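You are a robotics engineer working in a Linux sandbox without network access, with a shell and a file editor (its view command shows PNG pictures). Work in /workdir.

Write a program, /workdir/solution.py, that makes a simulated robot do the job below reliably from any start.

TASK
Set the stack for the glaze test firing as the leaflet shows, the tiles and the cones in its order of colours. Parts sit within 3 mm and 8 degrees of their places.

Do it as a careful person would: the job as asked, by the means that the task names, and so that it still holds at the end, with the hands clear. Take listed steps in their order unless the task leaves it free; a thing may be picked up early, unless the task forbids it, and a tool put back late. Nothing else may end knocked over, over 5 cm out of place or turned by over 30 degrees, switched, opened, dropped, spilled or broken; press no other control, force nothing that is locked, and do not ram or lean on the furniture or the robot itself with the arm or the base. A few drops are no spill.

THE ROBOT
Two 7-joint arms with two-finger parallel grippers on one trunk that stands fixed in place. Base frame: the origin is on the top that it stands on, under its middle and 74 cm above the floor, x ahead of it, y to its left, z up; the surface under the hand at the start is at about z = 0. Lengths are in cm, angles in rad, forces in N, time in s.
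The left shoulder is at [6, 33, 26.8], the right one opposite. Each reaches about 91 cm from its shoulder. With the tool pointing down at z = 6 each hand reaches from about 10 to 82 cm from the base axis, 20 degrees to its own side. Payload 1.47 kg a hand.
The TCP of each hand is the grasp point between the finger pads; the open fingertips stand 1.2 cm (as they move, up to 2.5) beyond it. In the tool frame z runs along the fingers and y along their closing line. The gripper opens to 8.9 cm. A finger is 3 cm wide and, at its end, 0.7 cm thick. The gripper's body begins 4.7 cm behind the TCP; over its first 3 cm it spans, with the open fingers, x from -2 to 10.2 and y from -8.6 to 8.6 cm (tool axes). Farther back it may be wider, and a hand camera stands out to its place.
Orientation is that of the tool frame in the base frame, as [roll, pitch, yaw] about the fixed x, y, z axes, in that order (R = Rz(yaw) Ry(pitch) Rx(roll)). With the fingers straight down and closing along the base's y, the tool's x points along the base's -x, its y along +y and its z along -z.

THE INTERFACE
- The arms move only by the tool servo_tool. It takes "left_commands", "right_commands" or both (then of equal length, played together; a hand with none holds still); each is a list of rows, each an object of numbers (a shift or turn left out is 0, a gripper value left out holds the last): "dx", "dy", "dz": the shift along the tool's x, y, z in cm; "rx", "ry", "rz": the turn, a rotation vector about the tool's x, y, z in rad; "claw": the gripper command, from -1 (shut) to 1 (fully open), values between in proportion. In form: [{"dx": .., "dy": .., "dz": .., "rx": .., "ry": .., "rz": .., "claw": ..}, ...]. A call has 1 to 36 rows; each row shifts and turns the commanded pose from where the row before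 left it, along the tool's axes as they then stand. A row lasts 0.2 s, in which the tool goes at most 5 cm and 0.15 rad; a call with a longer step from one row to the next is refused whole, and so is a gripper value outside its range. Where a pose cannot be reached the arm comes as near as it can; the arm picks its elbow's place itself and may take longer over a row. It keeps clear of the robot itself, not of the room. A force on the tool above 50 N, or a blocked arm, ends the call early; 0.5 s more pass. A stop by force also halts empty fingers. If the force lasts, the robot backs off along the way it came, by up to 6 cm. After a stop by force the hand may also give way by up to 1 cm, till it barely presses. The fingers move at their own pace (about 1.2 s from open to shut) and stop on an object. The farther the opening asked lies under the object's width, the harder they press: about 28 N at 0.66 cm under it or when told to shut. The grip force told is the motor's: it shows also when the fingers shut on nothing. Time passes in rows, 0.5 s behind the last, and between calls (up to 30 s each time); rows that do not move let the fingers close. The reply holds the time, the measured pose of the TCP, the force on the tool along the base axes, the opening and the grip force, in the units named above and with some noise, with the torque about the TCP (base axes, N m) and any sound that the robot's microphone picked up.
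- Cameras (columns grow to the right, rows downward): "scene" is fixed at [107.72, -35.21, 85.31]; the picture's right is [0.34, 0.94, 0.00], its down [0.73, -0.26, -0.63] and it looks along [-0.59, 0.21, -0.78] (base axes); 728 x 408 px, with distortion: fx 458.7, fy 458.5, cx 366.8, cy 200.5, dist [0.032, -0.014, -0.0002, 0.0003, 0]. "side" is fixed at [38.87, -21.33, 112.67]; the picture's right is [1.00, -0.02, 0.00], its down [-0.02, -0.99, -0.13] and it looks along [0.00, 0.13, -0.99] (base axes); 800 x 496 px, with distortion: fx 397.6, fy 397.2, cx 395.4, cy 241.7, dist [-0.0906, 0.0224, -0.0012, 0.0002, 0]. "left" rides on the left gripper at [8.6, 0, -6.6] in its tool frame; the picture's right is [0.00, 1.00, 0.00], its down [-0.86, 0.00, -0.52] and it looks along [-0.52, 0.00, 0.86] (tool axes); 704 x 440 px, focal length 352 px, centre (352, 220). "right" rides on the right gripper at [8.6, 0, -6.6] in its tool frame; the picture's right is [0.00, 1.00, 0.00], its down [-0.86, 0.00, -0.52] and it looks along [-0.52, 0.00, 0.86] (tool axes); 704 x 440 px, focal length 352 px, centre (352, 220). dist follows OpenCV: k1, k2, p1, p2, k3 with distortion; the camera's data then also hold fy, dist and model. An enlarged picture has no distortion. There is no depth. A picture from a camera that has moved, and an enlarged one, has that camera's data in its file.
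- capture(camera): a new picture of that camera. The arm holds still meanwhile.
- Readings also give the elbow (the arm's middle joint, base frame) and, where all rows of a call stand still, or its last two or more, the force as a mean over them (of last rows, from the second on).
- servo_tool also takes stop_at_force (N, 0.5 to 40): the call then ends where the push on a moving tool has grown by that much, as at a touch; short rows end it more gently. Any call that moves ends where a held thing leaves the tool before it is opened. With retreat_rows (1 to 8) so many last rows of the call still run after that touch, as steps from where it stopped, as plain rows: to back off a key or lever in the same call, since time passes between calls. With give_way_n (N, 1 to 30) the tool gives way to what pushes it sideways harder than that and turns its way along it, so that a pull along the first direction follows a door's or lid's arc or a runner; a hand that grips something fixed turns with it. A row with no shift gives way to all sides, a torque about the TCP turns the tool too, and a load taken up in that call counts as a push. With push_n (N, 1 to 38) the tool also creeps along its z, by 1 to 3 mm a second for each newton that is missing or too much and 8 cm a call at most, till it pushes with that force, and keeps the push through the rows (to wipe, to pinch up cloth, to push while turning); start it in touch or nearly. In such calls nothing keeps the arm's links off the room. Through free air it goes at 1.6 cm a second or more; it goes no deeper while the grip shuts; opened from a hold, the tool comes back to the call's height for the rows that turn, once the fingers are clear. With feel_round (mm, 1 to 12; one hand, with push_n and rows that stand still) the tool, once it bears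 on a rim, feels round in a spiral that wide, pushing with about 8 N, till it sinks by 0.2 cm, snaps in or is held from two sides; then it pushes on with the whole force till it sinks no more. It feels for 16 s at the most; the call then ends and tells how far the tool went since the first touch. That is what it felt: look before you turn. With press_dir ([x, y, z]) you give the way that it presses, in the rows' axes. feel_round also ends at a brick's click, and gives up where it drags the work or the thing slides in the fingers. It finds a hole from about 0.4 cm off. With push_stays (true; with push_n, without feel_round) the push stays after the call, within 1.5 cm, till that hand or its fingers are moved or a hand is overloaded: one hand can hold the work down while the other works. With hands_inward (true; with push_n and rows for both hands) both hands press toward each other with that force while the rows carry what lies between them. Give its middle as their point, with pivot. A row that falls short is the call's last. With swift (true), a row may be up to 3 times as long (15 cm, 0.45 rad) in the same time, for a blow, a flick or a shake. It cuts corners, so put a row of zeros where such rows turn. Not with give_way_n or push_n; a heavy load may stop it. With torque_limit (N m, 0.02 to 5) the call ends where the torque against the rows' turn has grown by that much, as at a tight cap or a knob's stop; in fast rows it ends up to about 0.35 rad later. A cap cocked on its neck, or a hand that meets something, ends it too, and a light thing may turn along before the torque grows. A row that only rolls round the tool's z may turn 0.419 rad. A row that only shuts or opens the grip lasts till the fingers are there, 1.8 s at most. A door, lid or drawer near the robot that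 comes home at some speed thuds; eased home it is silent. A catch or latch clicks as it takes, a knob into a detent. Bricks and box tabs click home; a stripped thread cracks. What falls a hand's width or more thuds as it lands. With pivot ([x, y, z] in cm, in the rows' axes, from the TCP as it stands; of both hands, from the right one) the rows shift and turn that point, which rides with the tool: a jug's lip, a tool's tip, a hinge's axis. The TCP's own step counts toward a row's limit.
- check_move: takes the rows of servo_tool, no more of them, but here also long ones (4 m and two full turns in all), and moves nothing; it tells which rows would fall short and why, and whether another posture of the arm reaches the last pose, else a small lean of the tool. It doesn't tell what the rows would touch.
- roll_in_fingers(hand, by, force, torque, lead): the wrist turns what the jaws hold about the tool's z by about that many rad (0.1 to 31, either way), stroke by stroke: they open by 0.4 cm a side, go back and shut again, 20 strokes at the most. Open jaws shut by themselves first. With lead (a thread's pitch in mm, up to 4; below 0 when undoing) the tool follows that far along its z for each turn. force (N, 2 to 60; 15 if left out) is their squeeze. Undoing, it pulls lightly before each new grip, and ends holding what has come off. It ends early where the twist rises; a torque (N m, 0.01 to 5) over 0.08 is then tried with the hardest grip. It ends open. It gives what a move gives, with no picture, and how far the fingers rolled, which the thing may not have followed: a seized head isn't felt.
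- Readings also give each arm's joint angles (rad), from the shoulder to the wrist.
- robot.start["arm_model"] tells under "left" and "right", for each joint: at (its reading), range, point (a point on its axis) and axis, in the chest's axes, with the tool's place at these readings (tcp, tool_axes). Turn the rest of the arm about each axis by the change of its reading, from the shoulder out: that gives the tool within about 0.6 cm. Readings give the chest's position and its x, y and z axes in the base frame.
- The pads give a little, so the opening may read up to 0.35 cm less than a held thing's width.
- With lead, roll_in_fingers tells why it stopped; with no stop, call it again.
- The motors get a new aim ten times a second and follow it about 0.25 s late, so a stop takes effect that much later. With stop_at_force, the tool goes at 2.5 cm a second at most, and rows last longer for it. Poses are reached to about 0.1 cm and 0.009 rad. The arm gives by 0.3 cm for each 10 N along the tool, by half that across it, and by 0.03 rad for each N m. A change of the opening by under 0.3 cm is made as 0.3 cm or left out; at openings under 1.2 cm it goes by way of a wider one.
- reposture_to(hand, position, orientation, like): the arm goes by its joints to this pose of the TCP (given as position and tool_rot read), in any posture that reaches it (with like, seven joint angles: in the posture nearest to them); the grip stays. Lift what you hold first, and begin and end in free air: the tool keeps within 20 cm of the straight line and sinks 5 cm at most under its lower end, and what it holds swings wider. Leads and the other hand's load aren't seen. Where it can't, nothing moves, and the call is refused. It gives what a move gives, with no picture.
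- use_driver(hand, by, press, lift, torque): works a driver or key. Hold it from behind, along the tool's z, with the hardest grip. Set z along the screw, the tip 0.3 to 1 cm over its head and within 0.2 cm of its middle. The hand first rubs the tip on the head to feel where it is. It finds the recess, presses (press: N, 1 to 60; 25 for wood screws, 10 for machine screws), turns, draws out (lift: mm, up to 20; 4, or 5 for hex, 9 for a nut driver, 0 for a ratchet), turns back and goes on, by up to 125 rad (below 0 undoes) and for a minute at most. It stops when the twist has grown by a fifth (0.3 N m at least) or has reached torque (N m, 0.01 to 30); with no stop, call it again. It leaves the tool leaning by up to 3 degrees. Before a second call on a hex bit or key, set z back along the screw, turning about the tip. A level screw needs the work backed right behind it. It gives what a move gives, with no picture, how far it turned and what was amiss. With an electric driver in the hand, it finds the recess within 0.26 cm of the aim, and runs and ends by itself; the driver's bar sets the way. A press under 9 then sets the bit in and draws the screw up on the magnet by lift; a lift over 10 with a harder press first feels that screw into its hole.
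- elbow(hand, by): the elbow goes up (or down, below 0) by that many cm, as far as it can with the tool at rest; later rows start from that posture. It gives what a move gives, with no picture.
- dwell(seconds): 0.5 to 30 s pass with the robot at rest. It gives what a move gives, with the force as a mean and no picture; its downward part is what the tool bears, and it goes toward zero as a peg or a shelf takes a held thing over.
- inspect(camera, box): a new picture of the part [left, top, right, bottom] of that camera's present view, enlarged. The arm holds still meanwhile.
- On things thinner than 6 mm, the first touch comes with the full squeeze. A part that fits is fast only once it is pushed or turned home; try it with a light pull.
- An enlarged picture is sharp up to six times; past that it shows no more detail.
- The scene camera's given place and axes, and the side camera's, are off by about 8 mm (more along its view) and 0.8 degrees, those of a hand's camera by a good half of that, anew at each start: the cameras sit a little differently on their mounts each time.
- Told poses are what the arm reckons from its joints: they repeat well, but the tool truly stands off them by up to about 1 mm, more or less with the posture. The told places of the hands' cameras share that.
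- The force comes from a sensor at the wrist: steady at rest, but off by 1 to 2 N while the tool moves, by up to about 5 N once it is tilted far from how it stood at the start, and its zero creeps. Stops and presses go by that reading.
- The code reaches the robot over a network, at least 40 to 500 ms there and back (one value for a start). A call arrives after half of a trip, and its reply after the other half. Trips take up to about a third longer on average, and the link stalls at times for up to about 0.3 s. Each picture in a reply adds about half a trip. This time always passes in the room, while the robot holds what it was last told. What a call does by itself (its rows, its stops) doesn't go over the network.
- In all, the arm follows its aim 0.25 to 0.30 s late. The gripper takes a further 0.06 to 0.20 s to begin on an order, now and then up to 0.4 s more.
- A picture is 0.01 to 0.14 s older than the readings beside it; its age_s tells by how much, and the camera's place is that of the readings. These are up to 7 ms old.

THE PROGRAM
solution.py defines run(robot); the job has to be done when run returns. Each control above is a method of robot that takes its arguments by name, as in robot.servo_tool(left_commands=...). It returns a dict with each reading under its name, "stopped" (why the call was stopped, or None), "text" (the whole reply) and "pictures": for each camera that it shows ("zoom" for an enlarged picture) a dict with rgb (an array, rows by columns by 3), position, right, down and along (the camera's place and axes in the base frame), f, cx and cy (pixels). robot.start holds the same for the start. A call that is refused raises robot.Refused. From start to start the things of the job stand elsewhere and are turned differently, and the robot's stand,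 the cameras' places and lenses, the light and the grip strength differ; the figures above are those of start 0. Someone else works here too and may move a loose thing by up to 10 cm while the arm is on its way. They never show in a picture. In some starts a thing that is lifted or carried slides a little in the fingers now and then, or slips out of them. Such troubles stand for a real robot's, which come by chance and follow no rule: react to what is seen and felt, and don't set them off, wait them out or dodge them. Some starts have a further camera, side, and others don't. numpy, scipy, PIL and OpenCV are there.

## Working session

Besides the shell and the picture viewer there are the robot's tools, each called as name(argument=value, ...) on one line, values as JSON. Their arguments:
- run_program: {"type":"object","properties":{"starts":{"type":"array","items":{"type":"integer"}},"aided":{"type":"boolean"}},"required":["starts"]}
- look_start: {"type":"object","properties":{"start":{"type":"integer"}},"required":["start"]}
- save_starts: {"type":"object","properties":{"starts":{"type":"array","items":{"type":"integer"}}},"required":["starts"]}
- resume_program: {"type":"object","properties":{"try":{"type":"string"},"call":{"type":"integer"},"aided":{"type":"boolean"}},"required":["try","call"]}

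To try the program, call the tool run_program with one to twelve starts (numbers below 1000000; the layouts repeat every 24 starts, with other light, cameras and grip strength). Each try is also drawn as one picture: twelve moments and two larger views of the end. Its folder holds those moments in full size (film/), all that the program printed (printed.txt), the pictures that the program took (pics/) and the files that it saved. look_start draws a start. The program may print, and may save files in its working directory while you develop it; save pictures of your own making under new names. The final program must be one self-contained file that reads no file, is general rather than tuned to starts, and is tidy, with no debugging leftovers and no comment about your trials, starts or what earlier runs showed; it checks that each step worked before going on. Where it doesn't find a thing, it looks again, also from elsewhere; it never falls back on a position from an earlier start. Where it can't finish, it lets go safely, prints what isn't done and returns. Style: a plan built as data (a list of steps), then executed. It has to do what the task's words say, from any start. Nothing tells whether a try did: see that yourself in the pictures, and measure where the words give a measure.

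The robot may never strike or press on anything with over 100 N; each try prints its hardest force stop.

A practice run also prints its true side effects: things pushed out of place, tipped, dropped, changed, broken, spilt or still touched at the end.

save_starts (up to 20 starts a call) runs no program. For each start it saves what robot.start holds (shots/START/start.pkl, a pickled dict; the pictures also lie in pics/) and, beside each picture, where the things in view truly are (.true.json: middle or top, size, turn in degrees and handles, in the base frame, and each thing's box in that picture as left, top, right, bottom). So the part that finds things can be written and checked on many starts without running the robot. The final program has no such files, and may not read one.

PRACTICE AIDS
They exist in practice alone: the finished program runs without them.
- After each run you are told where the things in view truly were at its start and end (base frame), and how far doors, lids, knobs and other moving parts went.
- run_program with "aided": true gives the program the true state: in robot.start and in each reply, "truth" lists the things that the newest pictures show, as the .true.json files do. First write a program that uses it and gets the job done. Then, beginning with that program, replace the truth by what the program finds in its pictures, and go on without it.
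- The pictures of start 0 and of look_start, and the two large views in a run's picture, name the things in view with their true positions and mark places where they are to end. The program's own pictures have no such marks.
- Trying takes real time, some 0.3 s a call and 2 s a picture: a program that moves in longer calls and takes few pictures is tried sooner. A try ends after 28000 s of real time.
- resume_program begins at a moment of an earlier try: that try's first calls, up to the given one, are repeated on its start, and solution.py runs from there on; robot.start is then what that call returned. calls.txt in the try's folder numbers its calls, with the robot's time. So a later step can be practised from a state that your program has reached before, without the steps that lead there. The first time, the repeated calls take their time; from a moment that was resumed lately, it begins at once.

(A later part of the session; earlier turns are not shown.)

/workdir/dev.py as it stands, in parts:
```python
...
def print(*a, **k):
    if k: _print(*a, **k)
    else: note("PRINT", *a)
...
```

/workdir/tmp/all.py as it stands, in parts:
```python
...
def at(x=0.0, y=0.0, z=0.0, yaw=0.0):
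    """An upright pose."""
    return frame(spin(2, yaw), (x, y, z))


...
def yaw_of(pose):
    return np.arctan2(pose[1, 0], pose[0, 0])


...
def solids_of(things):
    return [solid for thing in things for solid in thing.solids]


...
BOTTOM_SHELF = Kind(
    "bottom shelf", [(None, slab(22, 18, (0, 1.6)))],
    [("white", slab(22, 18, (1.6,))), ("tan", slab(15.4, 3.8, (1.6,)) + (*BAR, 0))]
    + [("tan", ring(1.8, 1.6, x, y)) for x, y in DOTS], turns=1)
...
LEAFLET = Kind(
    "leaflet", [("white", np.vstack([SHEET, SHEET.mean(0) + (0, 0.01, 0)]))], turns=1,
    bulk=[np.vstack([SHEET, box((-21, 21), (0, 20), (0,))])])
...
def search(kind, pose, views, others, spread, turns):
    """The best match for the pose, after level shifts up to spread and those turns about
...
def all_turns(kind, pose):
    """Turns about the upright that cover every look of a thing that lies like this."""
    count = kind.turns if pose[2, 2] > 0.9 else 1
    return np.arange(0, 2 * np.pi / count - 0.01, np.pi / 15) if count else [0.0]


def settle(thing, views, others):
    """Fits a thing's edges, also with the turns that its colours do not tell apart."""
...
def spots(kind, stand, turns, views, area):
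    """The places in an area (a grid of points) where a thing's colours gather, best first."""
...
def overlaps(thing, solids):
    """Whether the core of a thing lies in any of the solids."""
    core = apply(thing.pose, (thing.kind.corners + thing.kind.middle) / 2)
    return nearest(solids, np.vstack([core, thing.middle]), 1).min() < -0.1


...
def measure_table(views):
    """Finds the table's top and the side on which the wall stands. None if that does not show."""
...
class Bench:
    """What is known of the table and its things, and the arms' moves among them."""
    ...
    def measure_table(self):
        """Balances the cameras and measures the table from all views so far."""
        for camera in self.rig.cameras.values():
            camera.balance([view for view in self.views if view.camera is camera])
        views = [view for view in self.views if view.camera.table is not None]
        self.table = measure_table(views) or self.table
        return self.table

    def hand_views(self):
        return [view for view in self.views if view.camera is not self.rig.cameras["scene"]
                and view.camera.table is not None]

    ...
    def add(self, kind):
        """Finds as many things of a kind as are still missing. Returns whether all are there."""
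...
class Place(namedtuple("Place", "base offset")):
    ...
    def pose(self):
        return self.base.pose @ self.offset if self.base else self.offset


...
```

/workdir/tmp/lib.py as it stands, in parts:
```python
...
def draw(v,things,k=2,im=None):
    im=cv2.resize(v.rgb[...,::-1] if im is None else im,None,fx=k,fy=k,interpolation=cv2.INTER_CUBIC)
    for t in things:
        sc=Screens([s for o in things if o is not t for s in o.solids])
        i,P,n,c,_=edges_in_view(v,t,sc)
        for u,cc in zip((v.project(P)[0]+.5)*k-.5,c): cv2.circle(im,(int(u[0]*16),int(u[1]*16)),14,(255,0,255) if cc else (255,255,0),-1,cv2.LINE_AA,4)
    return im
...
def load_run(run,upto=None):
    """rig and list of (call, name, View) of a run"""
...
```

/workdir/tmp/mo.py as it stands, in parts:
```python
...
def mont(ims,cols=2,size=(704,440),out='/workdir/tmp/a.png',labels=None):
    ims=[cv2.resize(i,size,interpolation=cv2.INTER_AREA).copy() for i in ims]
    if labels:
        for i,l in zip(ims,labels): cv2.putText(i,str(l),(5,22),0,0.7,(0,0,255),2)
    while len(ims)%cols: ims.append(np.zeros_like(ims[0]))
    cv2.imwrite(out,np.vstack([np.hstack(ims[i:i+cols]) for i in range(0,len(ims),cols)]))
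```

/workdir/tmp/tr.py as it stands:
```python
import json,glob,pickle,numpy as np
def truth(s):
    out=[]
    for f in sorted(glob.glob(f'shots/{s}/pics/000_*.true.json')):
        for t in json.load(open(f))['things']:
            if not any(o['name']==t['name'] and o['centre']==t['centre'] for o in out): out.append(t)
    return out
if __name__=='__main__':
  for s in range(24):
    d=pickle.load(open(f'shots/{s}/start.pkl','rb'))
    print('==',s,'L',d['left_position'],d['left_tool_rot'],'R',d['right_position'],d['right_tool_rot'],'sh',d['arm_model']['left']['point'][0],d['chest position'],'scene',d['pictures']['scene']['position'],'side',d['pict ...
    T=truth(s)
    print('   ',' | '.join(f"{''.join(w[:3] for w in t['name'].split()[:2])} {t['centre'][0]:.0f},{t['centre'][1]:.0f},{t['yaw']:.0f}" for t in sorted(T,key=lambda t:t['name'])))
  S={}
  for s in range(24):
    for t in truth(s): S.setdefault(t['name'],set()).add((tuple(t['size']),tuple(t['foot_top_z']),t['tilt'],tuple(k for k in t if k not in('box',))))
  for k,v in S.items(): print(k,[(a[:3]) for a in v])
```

```bash
cd /workdir && cat src/70_bench.py && cat tmp/lib.py && cat tmp/t27.py
```

```text
# ------------------------------------------------------------------- what is on the table

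LEAFLET_HEIGHT, PART_HEIGHT = 27.0, 7.0
LOOSE_KINDS = [TOP_SHELF, SETTER, PLAQUE, CUP, *TILES.values(), PROP, EXTENSION, *CONES.values()]
MOUNT_SPREAD = (0.45, 0.45, 0.45, 0.008, 0.008, 0.008)
ARM_SPREAD = (0.07, 0.07, 0.07, 0.002, 0.002, 0.002)


class Bench:
    """What is known of the table and its things, and the arms' moves among them."""

    def __init__(self, rig):
        self.rig, self.table, self.things = rig, None, []
        self.floor = LEAFLET_HEIGHT         # the hands stay above all that is not found yet
        self.shunned = []                   # hands and tool poses with which there was trouble
        self.random = np.random.default_rng(0)
        self.first_views = {name: rig.view(name, rig.robot.start["pictures"][name])
                            for name in rig.cameras}
        self.views = list(self.first_views.values())

    def of_kind(self, kind):
        return [thing for thing in self.things if thing.kind is kind]

    def others(self, *things):
        return [thing for thing in self.things if thing not in things]

    def riders(self, thing):
        """All that has been set on a thing, and on that in turn."""
        direct = [other for other in self.things if other.place and other.place.base is thing]
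        return direct + [rider for other in direct for rider in self.riders(other)]

    def shift(self, thing, change):
        """Notes a change in the pose of a thing and of all that stands on it."""
        for moved in (thing, *self.riders(thing)):
            moved.pose = change @ moved.pose

    def space(self, hand, width, load, things, alone=False):
        """An arm's space among these things; if it is alone, the other arm will make way."""
        other = self.rig.arms[other_hand(hand)]
        solids = [*MAST, BEHIND, *other.column, *solids_of(things)]
        solids += wall_solids(self.table.edge) if self.table else []
        spheres = other.spheres(self.rig.posture(other_hand(hand))[None])[0][0], other.radii + 1.5
        if alone:
            spheres = other.shoulder[None], np.array([16.0])
        return Space(self.rig.arms[hand], solids, spheres, width, load, self.floor)

    def space_now(self, hand):
        things = self.things + self.rig.carried([other_hand(hand)])
        return self.space(hand, self.rig.width(hand), self.rig.loads[hand], things)

    def need_room(self, hand, postures):
        """Makes sure that an arm's links would have room in these postures."""
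        if self.space(hand, 0, None, self.things).arm_room(np.array(postures)).min() < -1:
            raise Trouble(f"the {hand} arm would have no room")

    def travel(self, hand, route):
        """Takes an arm to the last posture of a route, by other clear moves where these are not.

        If the robot keeps refusing to swing the arm, and it has ample room, the tool is led along.
        """
        self.need_room(hand, route[-1:])
        direct = True
        for attempt in range(5):
            space, path = self.space_now(hand), np.array([self.rig.posture(hand), *route])
            if attempt or not space.passable(path[:-1], path[1:]).all():
                route = space.route(path[0], path[-1], self.random, direct)
            if route is None:
                raise Trouble(f"no clear way for the {hand} arm")
            for n, posture in enumerate(route):
                now = self.rig.posture(hand)
                if n and not space.passable(now[None], posture[None])[0]:
                    break
                led = attempt > 2 and space.arm_room(np.linspace(now, posture, 12)).min() > 3
                try:
                    stopped = (self.rig.slew if led else self.rig.swing)(hand, posture)
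                except Trouble:
                    direct = False
                    break
                if stopped:
                    raise Trouble(f"the {hand} arm was stopped: {stopped}")
            else:
                return
        raise Trouble(f"the {hand} arm does not get there")

    def make_way(self, hand, points):
        """Moves an arm well clear of the points, unless it is so already."""
        route = self.space_now(hand).retreat(self.rig.posture(hand), points, self.random)
        if route:
            note("  make way", hand, len(route))  #D
            self.travel(hand, route)

    def clear_for(self, hand, station, route=()):
        """Has the other arm make way for an arm that will take a route and work at a station."""
        arm, load = self.rig.arms[hand], self.rig.loads[hand]
        stops = [station.loaded_posture, station.posture, station.empty_posture]
        path = [self.rig.posture(hand), *route, *stops]
        centres, tools = arm.spheres(np.vstack(np.linspace(path[:-1], path[1:], 8)))
        points = [centres.reshape(-1, 3)]
        if load:
            points.append(apply(tools @ load.pose, load.kind.corners[:8]).reshape(-1, 3))
        self.make_way(other_hand(hand), np.vstack(points))
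        self.need_room(hand, stops)

    def go(self, leg):
        """Takes a hand along a leg, to the outer end of its station."""
        hand, station = leg.hand, leg.station
        self.clear_for(hand, station, leg.route)
        self.travel(hand, leg.route)
        tools = np.array([station.loaded[-1], station.empty[0], station.empty[-1]])
        now = np.tile(self.rig.posture(hand), (len(tools), 1))
        self.need_room(hand, self.rig.arms[hand].follow(now, tools, 8))

    def viewpoints(self, hand, points, needs, distances, yaw, wider):
        """Postures for a look at the points, with how much of their needs each would meet.

        wider (0 to 1) also lets in nearer, farther and flatter looks.
        """
        arm, space, draw = self.rig.arms[hand], self.space_now(hand), self.random.uniform
        count = 70
        yaws = draw(-np.pi, np.pi, count) if yaw is None else yaw + draw(-0.4, 0.4, count)
        axes = pointing(yaws, draw(-0.6, 0.3 + 0.7 * wider, count), draw(-0.3, 0.3, count))
        eyes = frame(axes) @ HAND_CAMERA
        aims = points[self.random.choice(len(points), count, p=needs / needs.sum())]
        middle = np.average(points, 0, needs)
        aims = middle + (aims - middle) * draw(0, 1, (count, 1)) * (np.ptp(points) > 0)
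        far = draw(distances[0] - 4 * wider, distances[1] + 12 * wider, (count, 1))
        eyes[:, :3, 3] = aims - far * (eyes[:, :3, :3] @ (0, -0.15, 1))
        tools = eyes @ inverse(HAND_CAMERA)
        tools = tools[space.hand_room(tools) > TRAVEL_ROOM + 0.5]
        index, q = arm.postures(tools, 16)
        index, q = index[easy(arm, q)], q[easy(arm, q)]
        good = space.arm_room(q) > 3 if len(q) else []
        index, q = index[good], q[good]
        times = travel_time(q, self.rig.posture(hand))
        things = Screens(solids_of(self.things))
        for n in np.unique(index):
            best = np.where(index == n, times, np.inf).argmin()
            view = copy.copy(self.first_views[hand])
            view.told, view.screens = tools[n] @ HAND_CAMERA, self.rig.screens(hand, q[best])
            met = shown(view, points, things) @ needs
            if met:
                yield met / (1 + 0.04 * times[best]), hand, q[best]

    def look_over(self, points, needs, distances, hands=HANDS, yaw=None):
        """Goes to where a hand camera shows the points best; returns its view, or None."""
        options = []
        for wider in (0, 0.5, 1, 1):
            options += [option for hand in hands if not self.rig.loads[hand] and len(options) < 8
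                        for option in self.viewpoints(hand, points, needs, distances, yaw, wider)]
        for _, hand, posture in sorted(options, key=lambda option: -option[0])[:8]:
            route = self.space_now(hand).route(self.rig.posture(hand), posture, self.random)
            if route:
                try:
                    self.travel(hand, route)
                    return self.rig.view(hand)
                except Trouble as trouble:
                    print(f"Choosing another viewpoint: {trouble}.")
        return None

    def look_at(self, things, distances, hands=HANDS, yaw=None):
        points = np.vstack([apply(thing.pose, thing.kind.corners) + (0, 0, 0.3) for thing in things])
        points = points[::len(points) // 200 + 1]
        return self.look_over(points, np.ones(len(points)), distances, hands, yaw)

    def measure_table(self):
        """Balances the cameras and measures the table from all views so far."""
        for camera in self.rig.cameras.values():
            camera.balance([view for view in self.views if view.camera is camera])
        views = [view for view in self.views if view.camera.table is not None]
        self.table = measure_table(views) or self.table
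        return self.table

    def hand_views(self):
        return [view for view in self.views if view.camera is not self.rig.cameras["scene"]
                and view.camera.table is not None]

    def find_wall(self):
        """Finds the wall in the first pictures; if need be the wrists turn to look around."""
        for hand in HANDS:
            tool = self.rig.tool(hand)
            if tool[2, 3] < self.floor + 5:
                self.rig.glide(hand, [at(z=self.floor + 5 - tool[2, 3]) @ tool], 3)
        turns = {hand: -1.5 * np.sign(self.rig.posture(hand)[6]) for hand in HANDS}
        for hand in HANDS * 3:
            if self.measure_table():
                return
            self.rig.swing(hand, self.rig.posture(hand) + np.eye(7)[6] * turns[hand])
            self.views.append(self.rig.view(hand))
        raise Trouble("the table's back edge is not seen")

    def cover(self, views, times, distances, most, area=None):
        """Adds views until an area, or all of the table within reach, is seen so many times."""
        left = np.inf
        for _ in range(most):
            points = (self.table.area(3) if area is None else area).reshape(-1, 3) + (0, 0, 2)
            reach = np.min([length(points - arm.shoulder) for arm in self.rig.arms.values()], 0)
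            weights = (reach < 105) / (1 + (length(points - (40, 0, 0)) / 60) ** 6)
            things = Screens(solids_of(self.of_kind(LEAFLET)))
            count = sum((shown(view, points, things) for view in views), np.zeros(len(points)))
            needs = weights * (count < times) * 0.4 ** count / weights.sum()
            note("cover", len(views), round(needs.sum(), 3))  #D
            if needs.sum() < 0.04 or 0.2 > needs.sum() > left - 0.015:
                break
            left = needs.sum()
            view = self.look_over(points, needs, distances)
            if view:
                views.append(view)
                self.views.append(view)
            if not self.things:
                self.measure_table()
        return views

    def add(self, kind):
        """Finds as many things of a kind as are still missing. Returns whether all are there."""
        missing = kind.count - len(self.of_kind(kind))
        stand, turns = kind.stands, None
        if kind is LEAFLET:
            stand, turns = at(yaw=yaw_of(self.table.edge) - np.pi / 2), [-0.14, 0, 0.14]
        if missing:
            area = self.table.area(0.5 if kind.radius < 10 else 1.5)
            found = find(kind, [stand], self.hand_views(), self.things, area, missing, turns)
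            note("add", kind.name, [(*t.pose[:3, 3].round(2), round(np.degrees(yaw_of(t.pose)), 1), round(t.score, 2)) for t in found])  #D
            self.things += found
        return len(self.of_kind(kind)) == kind.count

    def add_all(self, kinds):
        """Finds the things, with further views from elsewhere for as long as some are missing."""
        for _ in range(4):
            missing = [kind.name for kind in kinds if not self.add(kind)]
            if not missing:
                return
            self.cover([], 1, (30, 45), 6)
        raise Trouble(f"not found: {', '.join(missing)}")

    def sought(self, thing, views, reach):
        """The thing as the views show it within reach of where it was, standing or lying; or None."""
        area = self.table.area(0.5, thing.middle, reach)
        bases = [base for base in self.things if base.kind in (BOTTOM_SHELF, TOP_SHELF, RACK)
                 and length((base.middle - thing.middle)[:2]) < reach + base.kind.radius]
        matches = find(thing.kind, [at(*-thing.middle[:2]) @ thing.pose] * bool(thing.place)
                       + resting_poses(thing.kind), views, self.things, area, 3)
        for base in bases:
            stands = at(z=base.pose[2, 3] + base.kind.height) @ np.array(resting_poses(thing.kind))
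            matches += [match for match in find(thing.kind, stands, views, self.things, area)
                        if base.solids[0].distance(np.array([(*match.middle[:2], base.middle[2])])) < 0]
        results = []
        for match in matches:
            leaning = Thing(thing.kind, match.pose)
            free = freedom((1, 1, 1, 0.3, 0.3, 0.3), frame(position=thing.kind.middle))
            share = fit_one(leaning, views, self.things, free, (0.8, 0.6, 0.4, 0.3, 0.15, 0.15)).share
            results += [(share - 0.12, leaning), (settle(match, views, self.things).share, match)]
        note("  sought", [(*t.middle.round(1), t.pose[2, 2].round(1), round(s, 2)) for s, t in results])  #D
        share, found = max(results, key=lambda result: result[0], default=(0, None))
        return found if share > 0.45 else None

    def relocate(self, thing):
        """Looks for a thing that is not where it was, first round that place and then farther."""
        moved = [thing, *self.riders(thing)]
        self.things, self.floor, views = self.others(*moved), PART_HEIGHT, []
        try:
            for reach in (13, 13, 30, np.inf):
                area = self.table.area(2, thing.middle, reach)
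                self.cover(views, 3 + len(views) * (reach < 20), (26, 38), 4, area)
                found = views and self.sought(thing, views, reach)
                if found:
                    break
            else:
                raise Trouble(f"the {thing.kind.name} is not found again")
        finally:
            self.things, self.floor = self.things + moved, 0.0
        pose = aligned(thing.kind, found.pose, thing.pose)
        note("relocated", thing.kind.name, (pose - thing.pose)[:3, 3].round(1), pose[2, 2].round(1), off(found))  #D
        if not np.allclose(pose[2], thing.pose[2], atol=0.3):
            thing.place = None
        self.shift(thing, pose @ inverse(thing.pose))

    def calibrate(self):
        """Learns how each hand camera sits on its mount, from all round the marked shelf."""
        shelf, close = self.of_kind(BOTTOM_SHELF)[0], []
        for hand in HANDS:
            self.make_way(other_hand(hand), shelf.middle + grid(12, 1) + (0, 0, 35))
            for yaw in np.arange(4) * np.pi / 2:
                view = self.look_at([shelf], (22, 32), [hand], yaw)
                close += [view] if view else []
        self.views += close
        views = self.hand_views()
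        freedoms = {self.rig.cameras[hand]: freedom(MOUNT_SPREAD) for hand in HANDS}
        freedoms[shelf] = on_table(shelf, 3, 0.3)
        fit([shelf], views, self.things, freedoms, (1.5, 1.2, 0.8, 0.5))
        freedoms.update({view: freedom(ARM_SPREAD) for view in views})
        support = fit([shelf], views, self.things, freedoms, (0.4, 0.3, 0.15, 0.15))[shelf]
        note("calibrated", len(close), support, [(c.pose[:3, 3].round(2), rotation_vector(c.pose[:3, :3]).round(4)) for c in self.rig.cameras.values()], shelf.pose[:2, 3], np.degrees(yaw_of(shelf.pose)))  #D
        if support.share < 0.4:
            raise Trouble("the marked shelf is not seen clearly")

    def add_furniture(self):
        """Adds what the parts sit on, and the empty stand for the cones."""
        tiles = [self.of_kind(kind)[0].pose for kind in TILES.values()]
        rack = Thing(RACK, at(*np.median(tiles, 0)[:2, 3], yaw=yaw_of(tiles[0])))
        settle(rack, self.hand_views(), self.things)
        rest = Thing(SHELF_REST, self.of_kind(TOP_SHELF)[0].pose @ inverse(TOP_SHELF.stands))
        self.things += [rack, rest]
        self.add(CONE_STAND)

    def read_order(self, kinds, places):
        """The order of colours in which the leaflet draws some parts at these places."""
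        leaflet = self.of_kind(LEAFLET)[0]
        sheet = leaflet.pose @ SHEET_AXES
        points, views = apply(sheet, np.c_[places, (0, 0, 0)]), self.hand_views()
        for _ in range(6):
            order = drawn_order(kinds, points, sheet, views)
            if order:
                return order
            view = self.look_over(points - 0.4 * sheet[:3, 2], np.ones(3), (24, 42),
                                  yaw=yaw_of(leaflet.pose) + np.pi / 2)
            views = [self.rig.enlarged(view, points[1])] if view else []
        raise Trouble("the leaflet is not legible")

    def survey(self):
        """Finds the wall, the leaflet and all parts, and calibrates the hand cameras."""
        self.find_wall()
        self.cover(self.hand_views(), 2, (42, 60), 9)
        self.add_all([LEAFLET, BOTTOM_SHELF])
        self.floor = PART_HEIGHT
        self.calibrate()
        settle(self.of_kind(LEAFLET)[0], self.hand_views(), self.things)
        self.add_all(LOOSE_KINDS)
        self.add_furniture()
        self.floor = 0.0


def drawn_order(kinds, points, sheet, views):
    """The order of the kinds whose colours best match the points on a sheet, if it is plain."""
    hues = {colour: np.mean(COLOURS[colour][1], 0)[:2] for colour in kinds}
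    mean = np.mean(list(hues.values()), 0)
    around = grid(0.08, 1) @ sheet[:3, :3].T
    scores = dict.fromkeys(itertools.permutations(kinds), 0.0)
    for view in views:
        rays = points - view.eye[:3, 3]
        sharpness = (rays @ sheet[:3, 2] / length(rays) ** 2).min() * view.focal[0]
        if sharpness > 6 and view.sees((points[:, None] + 8 * around).reshape(-1, 3)).all():
            rgb = pick(view.rgb, view.project(points[:, None] + around)[0]).mean(1)
            seen = tones(rgb / view.camera.table * 100)[:, :2]
            seen -= seen.mean(0)
            for order in scores:
                wanted = np.array([hues[colour] - mean for colour in order])
                scores[order] = max(scores[order], np.sum(seen * wanted)
                                    / (np.linalg.norm(wanted) * (np.linalg.norm(seen) + 0.02)))
    note("order", {"".join(c[0] for c in o): round(s, 2) for o, s in scores.items()})  #D
    second, best = sorted(scores, key=scores.get)[-2:]
    plain = scores[best] > max(0.8, scores[second] + 0.1)
    return [kinds[colour] for colour in best] if plain else None


def shown(view, points, things):
    """Which points a view shows from near and steeply enough."""
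    eye = view.eye[:3, 3]
    far = length(points - eye)
    return view.sees(points, things) & (far < 75) & (eye[2] > 2 + 0.55 * far)


import glob,pickle,time,sys,json
sys.path.insert(0,'/workdir/tmp')
from mo import mont
from tr import truth
exec(compile(''.join(open(f).read() for f in sorted(glob.glob('/workdir/src/*.py'))),'/workdir/tmp/all.py','exec'))
open('/workdir/tmp/all.py','w').write(''.join(open(f).read() for f in sorted(glob.glob('/workdir/src/*.py'))))
np.set_printoptions(precision=3,suppress=True,linewidth=170,legacy="1.25")
def note(*a): print(*a)
def wrap(angle, period=2 * np.pi): return (angle + period / 2) % period - period / 2
NAMES={'marked bottom shelf':BOTTOM_SHELF,'spigot prop':PROP,'prop extension':EXTENSION,'slotted tile setter':SETTER,'thin top shelf':TOP_SHELF,'cone plaque':PLAQUE,'trial cup':CUP}
NAMES.update({f'{c} trial tile':k for c,k in TILES.items()});NAMES.update({f'{c} witness cone':k for c,k in CONES.items()})
def true_things(T):
    out=[]
    for t in T:
        k=NAMES[t['name']];c=t['centre']
        P=at(c[0],c[1],t['foot_top_z'][0],np.radians(t['yaw']))
        out.append(Thing(k,P))
    return out
def start(s): return pickle.load(open(f'/workdir/shots/{s}/start.pkl','rb'))
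def screens_of(st):
    C=[];R=[];S=[]
    for h in HANDS:
        a=Arm(st,h);q=np.array(st[h+'_joint angles'])*a.sign;c,T=a.spheres(q[None]);C.append(c[0]);R.append(a.radii)
        S+=[s.moved(T[0]) for s in finger_solids(8.9)+HAND_SOLIDS[:2]]
    return Screens(S,np.vstack(C),np.concatenate(R))
PAL=dict(table=(60,110,60),white=(255,255,255),cream=(150,220,240),tan=(60,140,200),brown=(30,50,100),orange=(0,100,255),red=(0,0,200),green=(0,220,0),blue=(255,0,0),yellow=(0,240,240),pink=(200,100,255),grey=(128,128,128),teal=(160,160,0),black=(0,0,0))
def classes(v):
    im=np.zeros(v.bins.shape+(3,))
    for c in COLOURS: im+=CHANCES[c][v.bins][...,None]*PAL[c]
    return im.astype(np.uint8)
def draw(v,things,k=2,im=None):
    im=cv2.resize(v.rgb[...,::-1] if im is None else im,None,fx=k,fy=k,interpolation=cv2.INTER_CUBIC)
    for t in things:
        sc=Screens([s for o in things if o is not t for s in o.solids])
        i,P,n,c,_=edges_in_view(v,t,sc)
        for u,cc in zip((v.project(P)[0]+.5)*k-.5,c): cv2.circle(im,(int(u[0]*16),int(u[1]*16)),14,(255,0,255) if cc else (255,255,0),-1,cv2.LINE_AA,4)
    return im
def record(run):
    out=[];n=0
    with open(f'/workdir/runs/{run}/rec.pkl','rb') as f:
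        while True:
            try: name,k,r=pickle.load(f)
            except Exception: return out
            if name!='start' and not isinstance(r,str): n+=1
            out.append((n,name,k,r))

class FakeRobot:
    class Refused(Exception): pass
    def __init__(s,st): s.start=st
def load_run(run,upto=None):
    """rig and list of (call, name, View) of a run"""
    rec=record(run); st=dict(rec[0][3])
    files=sorted(glob.glob(f'/workdir/runs/{run}/pics/*.png'),key=lambda f:int(f.split('/')[-1].split('_')[0]))
    for n in st['pictures']: st['pictures'][n]['rgb']=cv2.imread(f'/workdir/runs/{run}/pics/000_{n}.png')[...,::-1].copy()
    files=[f for f in files if not f.split('/')[-1].startswith('000')]
    rig=Rig(FakeRobot(st)); out=[(0,n,rig.view(n,st['pictures'][n])) for n in rig.cameras]
    for n,name,k,r in rec[1:]:
        if isinstance(r,str): continue
        if upto is not None and n>upto: break
        rig.read(r)
        for cam,p in r.get('pictures',{}).items():
            f=files.pop(0); p['rgb']=cv2.imread(f)[...,::-1].copy()
            out.append((n,k['camera'],rig.view(k['camera'],p)))
    for name,c in rig.cameras.items(): c.balance([v for _,m,v in out if m==name])
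    return rig,out
KINDS={k.name:k for k in [BOTTOM_SHELF,LEAFLET,RACK,CONE_STAND,SHELF_REST,*LOOSE_KINDS]}
def true_pose(t):
    k=NAMES[t['name']];c=t['centre'];P=at(c[0],c[1],t['foot_top_z'][0],np.radians(t['yaw']))
    return k,P
def load_bench(run,upto=None,survey=None):
    rig,vs=load_run(run,upto); keep=dict(rig.tools); b=Bench(rig); rig.tools=keep; S=pickle.load(open(f'/workdir/runs/{survey or run}/survey.pkl','rb'))
    b.things=[Thing(KINDS[n],p) for n,p in S['things']]; b.table=Table(*S['table']); b.floor=0.
    for n,(p,t) in S['cams'].items(): rig.cameras[n].pose=p; rig.cameras[n].table=t
    b.views=[v for _,_,v in vs]; b.first_views={n:v for _,n,v in vs[:3]}
    for v,p in zip(b.views,S['views']): v.pose=p
    return b
def layout(s):
    S=pickle.load(open(f'/workdir/tmp/lay/{s}.pkl','rb')); rig=Rig(FakeRobot(start(s))); b=Bench(rig); rig.read(S['readings'])
    b.things=[Thing(KINDS[n],p) for n,p in S['things']]; b.table=Table(*S['table']); b.floor=0.
    return b
_layout=layout
def layout(s):
    b=_layout(s)
    for t in b.things: t.pose[2,3]=t.kind.stands[2,3]
    return b
LAY=[s for s in range(24) if s!=22]
def plan(b):
    B=b.of_kind(BOTTOM_SHELF)[0].pose
    P=[(SETTER,at(*BAR,1.6))]+[(TILES[c],at(*BAR,1.6)@at(*s,.6)) for c,s in zip(('blue','green','red'),SLOTS)]+[(PROP,at(*d,1.6)) for d in DOTS]+[(EXTENSION,at(*d,6.6)) for d in DOTS]+[(TOP_SHELF,at(z=9.4)),(PLAQUE,at(-2,-3.6,10.3))]+[(CONES[c],at(-2,-3.6,10.3)@at(*s,.5)) for c,s in zip(('yellow','pink','grey'),SOCKETS)]+[(CUP,at(2,3,10.3))]
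    return [(k,B@p) for k,p in P]
def stage(s,name,skip=0):
    b=layout(s);done=[]
    for k,goal in plan(b):
        th=[t for t in b.of_kind(k) if t not in done][0];done.append(th)
        if k.name==name:
            if not skip: return b,th,goal,done
            skip-=1
        th.pose=goal
def off(t): return ''
def state0(run,call,dump):
    """bench at a call, things from a dump; carried top shelf from truth"""
    b=load_bench(run,call); S=pickle.load(open(f'/workdir/runs/{run}/{dump}.pkl','rb')); b.things=[Thing(KINDS[n],p) for n,p in S['things']]
    R=[r for n,_,_,r in record(run) if n<=call and not isinstance(r,str)]
    b.rig.read(R[-1]); T=[r['truth'] for r in R if r.get('truth')]
    b.T=T[-1] if T else None
    return b
def hold(b,hand,kind=TOP_SHELF):
    th=b.of_kind(kind)[0]; b.things.remove(th); t=[t for t in b.T if NAMES.get(t['name']) is kind][0]
    th.pose=inverse(b.rig.tool(hand))@at(*t['centre'][:2],t['centre'][2]-kind.height/2,np.radians(t['yaw'])); b.rig.loads[hand]=th
def state(run,call,dump,views=True):
    if views: return state0(run,call,dump)
    b=layout(int(run.split('start')[1])%24); S=pickle.load(open(f'/workdir/runs/{run}/{dump}.pkl','rb')); b.things=[Thing(KINDS[n],p) for n,p in S['things']]; b.table=Table(*S['table'])
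    R=[r for n,_,_,r in record(run) if n<=call and not isinstance(r,str)]
    b.rig.arms={h:Arm(R[0],h) for h in HANDS}
    for r in R: b.rig.read(r)
    return b
from lib import *
import lib,re
lib.note=lambda *a: LOG.append(a)
def errs(things,s):
    err=[]
    for t in truth(s%24):
        k,P=true_pose(t);c=[x.pose for x in things if x.kind is k]
        if not c: err.append((99,k.name,0));continue
        e=min(length((p@at(yaw=a)@at(y=.26*(k.turns==3)))[:2,3]-P[:2,3]) for p in c for a in (0,2.094,4.189))
        ya=0 if not k.turns else abs(np.degrees(wrap(yaw_of(c[0])-yaw_of(P),2*np.pi/k.turns)))
        err.append((round(e,2),k.name,round(ya,1)))
    return err
for run in sys.argv[1:]:
    LOG=[];s=int(run.split('start')[1]);t0=time.time()
    L=open(f'/workdir/runs/{run}/log.txt').read()
    n=int(re.search(r'\[(\d+) [^\]]*\] add leaflet',L)[1])
    rig,vs=load_run(run,n); b=Bench(rig); b.views=[v for _,_,v in vs]; b.measure_table()
    b.add(LEAFLET);b.add(BOTTOM_SHELF)
    out=[(t.kind.name[:4],round(t.score,2)) for t in b.things]+[e for e in errs(b.things,s) if e[1]=='bottom shelf']
    if 'calibrated' in L:
        b=load_bench(run); b.things=b.things[:2]
        for k in LOOSE_KINDS: b.add(k)
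        e=errs(b.things,s); out+=[len(b.things),sorted(e)[-2:],max(x[2] for x in e),sorted((round(t.score,2),t.kind.name) for t in b.things[2:])[:2]]
        fa=[(sorted(x[2] for x in l[2])[::-1][KINDS[l[1]].count],l[1]) for l in LOG if l[0]=='   ' and len(l[2])>KINDS[l[1]].count]
        out+=['false',sorted(fa)[-2:]]
    print(s,*out,round(time.time()-t0),flush=True)
```

```bash
cd /workdir && head -40 runs/028_start104/log.txt | cut -c1-220; cat > tmp/t100.py <<'E'
from lib import *
import lib
run='028_start104'
rig,vs=load_run(run,15); b=Bench(rig); b.views=[v for _,_,v in vs]; b.measure_table()
print([(n,c) for n,c,v in vs])
b.add(LEAFLET)
V=b.hand_views(); kind=BOTTOM_SHELF
area=b.table.area(0.5 if kind.radius<10 else 1.5); print(kind.radius)
stand=kind.stands; ang=all_turns(kind,stand)
P=spots(kind,stand,ang,V,area); print(P[:6])
for p in P[:4]:
    sc,t=search(kind,at(*p)@stand,V,b.things,max(1.5,.3*kind.radius),ang); print(sc,t.pose[:3,3],np.degrees(yaw_of(t.pose)))
    s=settle(t,V,b.things); print('  ',s,t.pose[:3,3],np.degrees(yaw_of(t.pose)),overlaps(t,solids_of(b.things)))
    if p is P[0] or np.all(p==P[0]): best=t
ims=[draw(v,[best]+b.things,1) for v in V[:8]]
mont(ims)
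E
cd tmp && cat mo.py; OMP_NUM_THREADS=1 python t100.py
```

```text
[1 t1 c2] table 91.0 [ -39.4 -129. ] [43.5  5.7] [2463, 0, 0, -4899]
[1 t1 c2] cover 2 0.649
[3 t3 c3] table 91.0 [ -39.5 -129. ] [43.6  6.3] [2480, 0, 0, -4817]
[3 t3 c3] cover 3 0.451
[5 t6 c4] table 91.0 [ -39.5 -129. ] [44.2  9.4] [2690, 0, 0, -4816]
[5 t6 c4] cover 4 0.31
[7 t10 c4] table 91.0 [ -39.5 -129.1] [44.2  9.4] [2684, 0, 0, -4867]
[7 t10 c4] cover 5 0.189
[10 t15 c5] table 91.0 [ -39.5 -129.1] [44.1  9.4] [2673, 0, 0, -4948]
[10 t15 c5] cover 6 0.137
[13 t21 c6] table 91.0 [ -39.4 -129.1] [44.1  9.2] [2672, 0, 0, -4980]
[13 t21 c6] cover 7 0.107
[15 t24 c7] table 91.0 [ -39.4 -129.1] [44.7  9.2] [3514, 0, 0, -4980]
[15 t24 c7] cover 8 0.096
[15 t24 c8]     leaflet [(62.0, 24.0, 0.84), (61.0, 24.0, 0.74)]
[15 t24 c8] add leaflet [(62.1, 24.05, 0.0, -1.2, 0.84)]
[15 t24 c10]     bottom shelf []
[15 t24 c10] add bottom shelf []
[15 t24 c10] cover 0 1.0
[17 t30 c10] cover 1 0.536
[20 t38 c11] cover 2 0.386
[22 t43 c11] cover 3 0.26
[24 t47 c11] cover 4 0.18
[26 t52 c11] cover 5 0.171
[26 t52 c15]     bottom shelf []
[26 t52 c15] add bottom shelf []
[26 t52 c15] cover 0 1.0
[28 t60 c16] cover 1 0.557
[30 t66 c16] cover 2 0.372
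[32 t69 c16] cover 3 0.292
[34 t72 c16] cover 4 0.24
[37 t76 c16] cover 5 0.178
[40 t80 c24]     bottom shelf []
[40 t80 c24] add bottom shelf []
[40 t80 c24] cover 0 1.0
[42 t91 c24] cover 1 0.498
[44 t93 c24] cover 2 0.347
[46 t95 c24] cover 3 0.276
[48 t100 c24] cover 4 0.221
[50 t102 c24] cover 5 0.169
import cv2,numpy as np
def mont(ims,cols=2,size=(704,440),out='/workdir/tmp/a.png',labels=None):
    ims=[cv2.resize(i,size,interpolation=cv2.INTER_AREA).copy() for i in ims]
    if labels:
        for i,l in zip(ims,labels): cv2.putText(i,str(l),(5,22),0,0.7,(0,0,255),2)
    while len(ims)%cols: ims.append(np.zeros_like(ims[0]))
    cv2.imwrite(out,np.vstack([np.hstack(ims[i:i+cols]) for i in range(0,len(ims),cols)]))
table 91.0 [ -39.4 -129.1] [44.6  9.2] [3518, 0, 0, -4981]
[(0, 'scene'), (0, 'left'), (0, 'right'), (3, 'right'), (5, 'right'), (7, 'left'), (10, 'right'), (13, 'right'), (15, 'right')]
    leaflet [(62.0, 24.0, 0.72), (61.0, 24.0, 0.75)]
add leaflet [(61.12, 24.07, 0.0, -1.3, 0.75)]
14.235167719419396
[[57.636 -4.403  0.   ]
 [45.454  5.886  0.   ]
 [45.638 -4.612  0.   ]
 [85.974  5.093  0.   ]
 [73.95   6.384  0.   ]]
0.4038010463480454 [58.205 -3.833  0.   ] 76.80000000000001
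   Support(share=0.25786237221257763, count=2769) [57.959 -3.633  0.   ] 75.40408628309841 False
0.08726224980534103 [46.308  1.616  0.   ] -28.800000000000047
   Support(share=0.10902277560405804, count=2953) [46.573  1.628  0.   ] -29.706798002481623 False
0.09614863089645913 [47.915 -0.911  0.   ] 76.80000000000001
   Support(share=0.12470992463159063, count=3079) [47.786 -0.835  0.   ] 75.65523300041974 False
0.18169241498467678 [85.405  6.517  0.   ] -175.20000000000002
   Support(share=0.22259852432148525, count=1714) [85.12   6.147  0.   ] -176.11907900766366 False
```

```bash
cd /workdir && for f in runs/0{2[0-9],1[5-9]}_start*/log.txt; do echo -n "$(echo $f | cut -d/ -f2) "; grep -h "add leaflet\|add bottom shelf" $f | head -2 | sed 's/.*add //' | awk '{printf "%s %s | ", $1, $NF}'; grep -h calibrated $f | sed 's/.*calibrated//' | cut -c1-260 | sed 's/array//g;s/Support//;s/  */ /g' | awk '{print}' | cut -c1-40; echo; done | grep -v '^$' | head -120; cat src/40_view.py | sed -n 60,159p
```

```text
020_start25 
020_start26 
020_start28 
020_start29 
020_start30 
020_start31 
020_start37 
020_start38 
020_start39 
020_start8 
021_start25 leaflet 1.01)] | bottom 1.08)] |  8 (share=0.9529486028376526, count=7402
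021_start26 leaflet 0.99)] | bottom 1.3)] |  8 (share=0.9582280455357743, count=5851
021_start28 leaflet 1.28)] | bottom 1.27)] |  8 (share=0.9419290638122868, count=6300
021_start29 leaflet 1.14)] | bottom 1.45)] |  8 (share=0.9510326132448782, count=6338
021_start30 leaflet 0.79)] | bottom 1.03)] |  8 (share=0.9627017253192224, count=6852
021_start31 leaflet 1.18)] | bottom 1.32)] |  8 (share=0.9614745636659964, count=6288
021_start37 leaflet 1.03)] | bottom 1.26)] |  8 (share=0.9378804087783343, count=7452
021_start38 leaflet 1.01)] | bottom 1.08)] |  8 (share=0.9584630524476725, count=8412
021_start39 leaflet 0.86)] | bottom 0.84)] |  8 (share=0.9509435850012163, count=7982
021_start8 leaflet 0.81)] | bottom [] |  8 (share=0.9418700397519479, count=9538
022_start25 leaflet 1.14)] | bottom 1.08)] |  8 (share=0.9471977182576081, count=7333
022_start26 leaflet 0.92)] | bottom 0.98)] |  8 (share=0.9553876225925265, count=6451
022_start28 leaflet 1.26)] | bottom 1.11)] |  8 (share=0.9687097200822874, count=6218
022_start29 leaflet 1.17)] | bottom 1.39)] |  8 (share=0.9504247805893565, count=6719
022_start30 leaflet 0.94)] | bottom 0.96)] |  8 (share=0.9517963219055431, count=6987
022_start31 leaflet 1.17)] | bottom 1.29)] |  8 (share=0.9516238197283414, count=7623
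022_start33 leaflet 0.99)] | bottom 0.95)] |  8 (share=0.9602264462358235, count=7665
022_start38 leaflet 0.88)] | bottom 1.18)] |  8 (share=0.9599793004797232, count=7437
022_start39 leaflet 0.89)] | bottom [] |  8 (share=0.9432272969582307, count=9222
022_start41 leaflet 0.82)] | bottom 1.03)] |  8 (share=0.9490499644113367, count=6870
023_start25 
024_start26 leaflet 1.13)] | bottom 1.01)] |  8 (share=0.952651795988481, count=7322)
024_start28 leaflet 1.27)] | bottom 1.11)] |  8 (share=0.9614917821488371, count=6480
024_start33 leaflet 1.07)] | bottom 1.05)] |  8 (share=0.9519406991291239, count=7816
024_start41 leaflet 0.94)] | bottom 1.11)] |  8 (share=0.9533123804557139, count=6915
025_start48 leaflet 1.22)] | bottom 1.07)] |  8 (share=0.9635813125308493, count=7402
025_start49 leaflet 1.47)] | bottom 1.5)] |  8 (share=0.949859392373957, count=7111)
025_start50 leaflet 1.48)] | bottom 1.37)] |  8 (share=0.9464807758531434, count=6333
025_start51 leaflet 0.99)] | bottom 0.98)] |  8 (share=0.9530299322171879, count=6862
025_start52 leaflet 1.27)] | bottom 0.9)] |  8 (share=0.9591473998843074, count=6375
025_start53 leaflet 1.14)] | bottom 1.08)] |  8 (share=0.9364307057100177, count=6563
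025_start54 leaflet 1.23)] | bottom 1.17)] |  8 (share=0.9638718959405415, count=6716
025_start55 leaflet 1.09)] | bottom 1.17)] |  8 (share=0.9392271622132833, count=7375
025_start57 leaflet 1.12)] | bottom 0.96)] |  8 (share=0.9514287896766106, count=8351
025_start58 leaflet 1.23)] | bottom 1.11)] |  8 (share=0.9528290228435748, count=7109
025_start59 leaflet 1.47)] | bottom 1.45)] |  8 (share=0.9503220852101599, count=7126
025_start60 leaflet 0.75)] | bottom 0.84)] |  8 (share=0.9483686229735763, count=6422
026_start56 leaflet 1.0)] | bottom 1.11)] |  8 (share=0.9510140724289613, count=7224
026_start61 leaflet 1.12)] | bottom 1.1)] |  8 (share=0.936699695787, count=7464) [(
026_start62 leaflet 1.24)] | bottom 1.44)] |  8 (share=0.9574147514073255, count=7514
026_start63 leaflet 0.99)] | bottom 0.88)] |  8 (share=0.9519013010235704, count=7208
026_start64 leaflet 0.97)] | bottom [] |  8 (share=0.9529347785265334, count=1072
026_start65 leaflet 0.95)] | bottom 0.86)] |  8 (share=0.9565408721906454, count=7930
026_start66 leaflet 0.88)] | bottom 0.8)] |  8 (share=0.9385025652064609, count=8015
026_start67 leaflet 0.99)] | bottom 0.98)] |  8 (share=0.9333886435507266, count=7780
026_start68 leaflet 1.0)] | bottom 1.03)] |  8 (share=0.9556738301721899, count=6698
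026_start69 leaflet 1.42)] | bottom 1.39)] |  8 (share=0.9616235699678597, count=7410
026_start70 leaflet 1.15)] | bottom 1.03)] |  8 (share=0.9622477068144827, count=6564
026_start71 leaflet 0.93)] | bottom 0.96)] |  8 (share=0.9638845030056835, count=7167
027_start61 leaflet 1.09)] | bottom 1.14)] |  8 (share=0.9467573513481718, count=7709
027_start62 leaflet 1.37)] | bottom 1.52)] |  8 (share=0.9600657807998441, count=6669
027_start69 leaflet 1.43)] | bottom 1.41)] |  8 (share=0.945976360490472, count=8025)
027_start74 leaflet 0.94)] | bottom 1.18)] |  8 (share=0.9629488104589344, count=7091
027_start75 leaflet 1.13)] | bottom [] |  8 (share=0.957206145853331, count=8400)
027_start79 leaflet 1.39)] | bottom 1.29)] |  8 (share=0.9409438672358226, count=5745
027_start80 leaflet 1.12)] | bottom 1.05)] |  8 (share=0.952561276823941, count=7389)
027_start86 leaflet 1.0)] | bottom 0.93)] |  8 (share=0.9554685961348786, count=6723
027_start89 leaflet 1.33)] | bottom 1.27)] |  8 (share=0.9618376984799132, count=6213
027_start90 leaflet 1.12)] | bottom 1.11)] |  8 (share=0.9517065249272066, count=8129
027_start91 leaflet 1.01)] | bottom 0.93)] |  8 (share=0.9324956786090884, count=6887
027_start95 leaflet 1.18)] | bottom 1.14)] |  8 (share=0.9536585849932858, count=6732
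028_start103 leaflet 1.17)] | bottom 0.92)] |  8 (share=0.9408275009872601, count=6301
028_start104 leaflet 0.84)] | bottom [] | 
028_start105 leaflet 0.94)] | bottom 1.05)] |  8 (share=0.95370083006655, count=7763) 
028_start106 leaflet 0.94)] | bottom 1.13)] |  8 (share=0.9499293882876609, count=7408
028_start109 leaflet 1.26)] | bottom 1.15)] |  8 (share=0.9465740794699243, count=6639
028_start110 leaflet 0.83)] | bottom 0.68)] |  8 (share=0.9636332652561421, count=7765
028_start114 leaflet 0.87)] | bottom 0.91)] |  8 (share=0.951666332115829, count=9055)
028_start115 leaflet 1.04)] | bottom 1.04)] |  8 (share=0.9396498179180592, count=7357
028_start117 leaflet 1.14)] | bottom 0.97)] |  8 (share=0.9521864927115555, count=7064
028_start119 leaflet 1.1)] | bottom [] |  8 (share=0.9580622042515284, count=8146
028_start91 leaflet 0.93)] | bottom 1.02)] |  8 (share=0.9508871822587163, count=7069
028_start95 leaflet 1.24)] | bottom 1.16)] |  8 (share=0.946709544184707, count=6103)
015_start0 leaflet 1.23)] | bottom 1.24)] |  8 (share=0.948163024722971, count=8207)
015_start1 leaflet 0.95)] | bottom 1.06)] |  8 (share=0.9510478597638625, count=7258
015_start2 leaflet 1.44)] | bottom 1.51)] |  8 (share=0.9425757957258103, count=6911
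015_start3 leaflet 0.92)] | bottom 1.03)] |  8 (share=0.9383768273733532, count=7300
015_start4 leaflet 0.98)] | bottom 0.89)] |  8 (share=0.9532986425201369, count=6623
015_start5 leaflet 1.21)] | bottom 1.2)] |  8 (share=0.9465020936885503, count=6690
016_start0 leaflet 1.12)] | bottom 1.42)] |  8 (share=0.9448814186736485, count=7204
016_start1 leaflet 1.07)] | bottom 1.04)] |  8 (share=0.9648621880823756, count=7616
016_start10 leaflet 1.22)] | bottom 0.97)] |  8 (share=0.953302855778314, count=7042)
016_start11 leaflet 0.98)] | bottom 1.06)] |  8 (share=0.9576705085247854, count=7235
016_start2 leaflet 1.38)] | bottom 1.5)] |  8 (share=0.9474177918700714, count=5778
016_start3 leaflet 0.86)] | bottom 1.22)] |  8 (share=0.9392558898330573, count=6151
016_start4 leaflet 0.87)] | bottom 0.78)] |  8 (share=0.9619975056653385, count=7382
016_start5 leaflet 1.15)] | bottom 1.04)] |  8 (share=0.9416329440130796, count=7056
016_start6 leaflet 0.94)] | bottom 0.84)] |  8 (share=0.9476091282353036, count=6544
016_start7 leaflet 1.12)] | bottom 1.05)] |  8 (share=0.9583186715318545, count=7145
016_start8 leaflet 0.77)] | bottom 0.79)] |  8 (share=0.9508466556833437, count=7120
016_start9 leaflet 0.94)] | bottom 1.19)] |  8 (share=0.9536548729088924, count=7771
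017_start0 
018_start12 leaflet 1.05)] | bottom [] |  8 (share=0.9491353959583257, count=8378
018_start13 leaflet 1.54)] | bottom 1.21)] |  8 (share=0.9326623141042325, count=6912
018_start14 leaflet 0.92)] | bottom 0.94)] |  8 (share=0.9593914660971053, count=6784
018_start15 leaflet 1.11)] | bottom 0.95)] |  8 (share=0.9511435036633279, count=7749
018_start16 leaflet 0.88)] | bottom [] |  8 (share=0.9450117696808346, count=9542
018_start17 leaflet 0.7)] | bottom 0.96)] |  8 (share=0.9455590247854665, count=6722
018_start18 leaflet 0.93)] | bottom 1.04)] |  8 (share=0.9585947158657873, count=6901
018_start19 leaflet 0.85)] | bottom 0.95)] |  7 (share=0.9526885592844665, count=7634
018_start20 leaflet 1.32)] | bottom 1.41)] |  8 (share=0.946833425661527, count=6573)
018_start21 leaflet 1.27)] | bottom 1.57)] |  8 (share=0.9564411995229851, count=6035
018_start22 leaflet 1.13)] | bottom 1.02)] |  8 (share=0.9633718359607982, count=7214
018_start23 leaflet 0.96)] | bottom 1.04)] |  8 (share=0.960453092909428, count=6991)
019_start10 leaflet 0.99)] | bottom 1.13)] |  8 (share=0.9524161787671805, count=6867
019_start11 leaflet 1.21)] | bottom 0.95)] |  8 (share=0.9446519442820795, count=7320
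019_start12 leaflet 1.28)] | bottom [] |  8 (share=0.9529128288455307, count=8007
019_start16 leaflet 0.85)] | bottom [] |  8 (share=0.9428021835946101, count=9019
019_start18 leaflet 0.83)] | bottom 1.14)] |  8 (share=0.9570829737887815, count=7607
019_start19 leaflet 0.99)] | bottom [] |  8 (share=0.947107129972988, count=10137
        far = length(rays)[:, None]
        along = (rays @ centres.T / far).clip(0, far)
        hidden = (length(centres) ** 2 - along ** 2 < self.radii ** 2).any(1)
        near = ((self.low < np.maximum(points.max(0), eye) + 0.2)
                & (self.high > np.minimum(points.min(0), eye) - 0.2))
        for index in np.flatnonzero(near.all(1)):
            hidden |= self.solids[index].hides(eye, points, grown)
        for solid in self.backdrops:
            hidden |= solid.hides(eye, eye + 4 * rays, 1.2)
        return hidden


class Camera:
    """What stays the same in a camera's pictures: its seat on its mount and its colour cast."""

    def __init__(self):
        self.pose, self.table = np.eye(4), None

    def balance(self, views):
        """Takes the table's colour from the space ahead of the robot."""
        ahead = box(np.arange(0, 70), np.arange(-40, 40), (0,))
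        rgb = np.vstack([pick(view.rgb, view.project(ahead[view.sees(ahead)])[0]) for view in views])
        rgb = rgb[(rgb.min(1) > 25) & (rgb[:, 2] < 1.05 * rgb[:, 1])]
        if len(rgb) > 100:
            tone = tones(rgb) / (0.022, 0.022, 0.6)
            greenness = 0.3 * tone[:, 1] - tone[:, 0]
            near = np.abs(greenness - np.percentile(greenness, 88)) < 0.3
            for _ in range(4):
                near = length(tone - np.median(tone[near], axis=0)) < 1
            self.table = np.median(rgb[near], axis=0)


def pick(image, pixels):
    """The image's values at pixels (..., 2), interpolated."""
    flat = pixels.reshape(-1, 2).astype(np.float32)
    rows = np.resize(flat, (len(flat) // 1000 + 1, 1000, 2))
    values = cv2.remap(image, rows, None, cv2.INTER_LINEAR, borderMode=cv2.BORDER_REPLICATE)
    values = values.reshape((-1,) + image.shape[2:])[:len(flat)]
    return values.reshape(pixels.shape[:-1] + image.shape[2:]).astype(np.float32)


class View:
    """A picture, and the robot as it stood then, with its loads and bare.

    Its pose is the error of the arm's reckoning.
    """

    def __init__(self, picture, camera, screens, bare):
        self.camera, self.screens, self.bare, self.pose = camera, screens, bare, np.eye(4)
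        axes = np.c_[picture["right"], picture["down"], picture["along"]]
        self.told = frame(Rotation.from_matrix(axes).as_matrix(), picture["position"])
        self.focal = np.array([picture["f"], picture.get("fy", picture["f"])])
        self.centre = np.array([picture["cx"], picture["cy"]]) - 0.5
        self.rgb = picture["rgb"]
        if "dist" in picture:
            lens = np.r_[np.c_[np.diag(self.focal), self.centre], [(0, 0, 1)]]
            self.rgb = cv2.undistort(self.rgb, lens, np.array(picture["dist"]))

    @property
    def eye(self):
        return self.told @ self.camera.pose @ self.pose

    def bins(self):
        """The bin of each pixel's tone."""
        rgb = cv2.GaussianBlur(self.rgb.astype(np.float32), (0, 0), 0.8)
        tone = tones(rgb * np.float32(self.camera.table.mean() / self.camera.table))
        usual = np.log(self.camera.table.mean())
        table = (length(tone[..., :2]) < 0.012) & (np.abs(tone[..., 2] - usual) < 0.7)
        tone[..., 2] -= np.median(tone[table, 2]) if table.mean() > 0.03 else usual
        index = ((tone - TONE_LOW) / TONE_STEP).clip(0, TONE_BINS - 1).astype(np.int32)
        return np.ravel_multi_index(np.moveaxis(index, -1, 0), TONE_BINS.astype(int)).astype(np.int32)

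    def chance(self, colour, pixels):
        """The chance that the pixels show that material."""
        return pick(chance_map(self, colour), pixels)

    def project(self, points):
        """The pixels of points, and their depths."""
        local = apply(inverse(self.eye), points)
        return local[..., :2] / local[..., 2:].clip(0.1) * self.focal + self.centre, local[..., 2]

    def frames(self, points):
        pixels, depth = self.project(points)
        size = np.array(self.rgb.shape[1::-1])
        return (depth > 2) & (pixels > 4).all(-1) & (pixels < size - 5).all(-1)

    def sees(self, points, *screens):
        seen = self.frames(points)
        for screen in (self.screens, *screens):
            if seen.any():
                seen[seen] = ~screen.hide(self.eye[:3, 3], points[seen])
        return seen


@functools.lru_cache(maxsize=32)
def chance_map(view, colour):
    return CHANCES[colour][view.bins]
```

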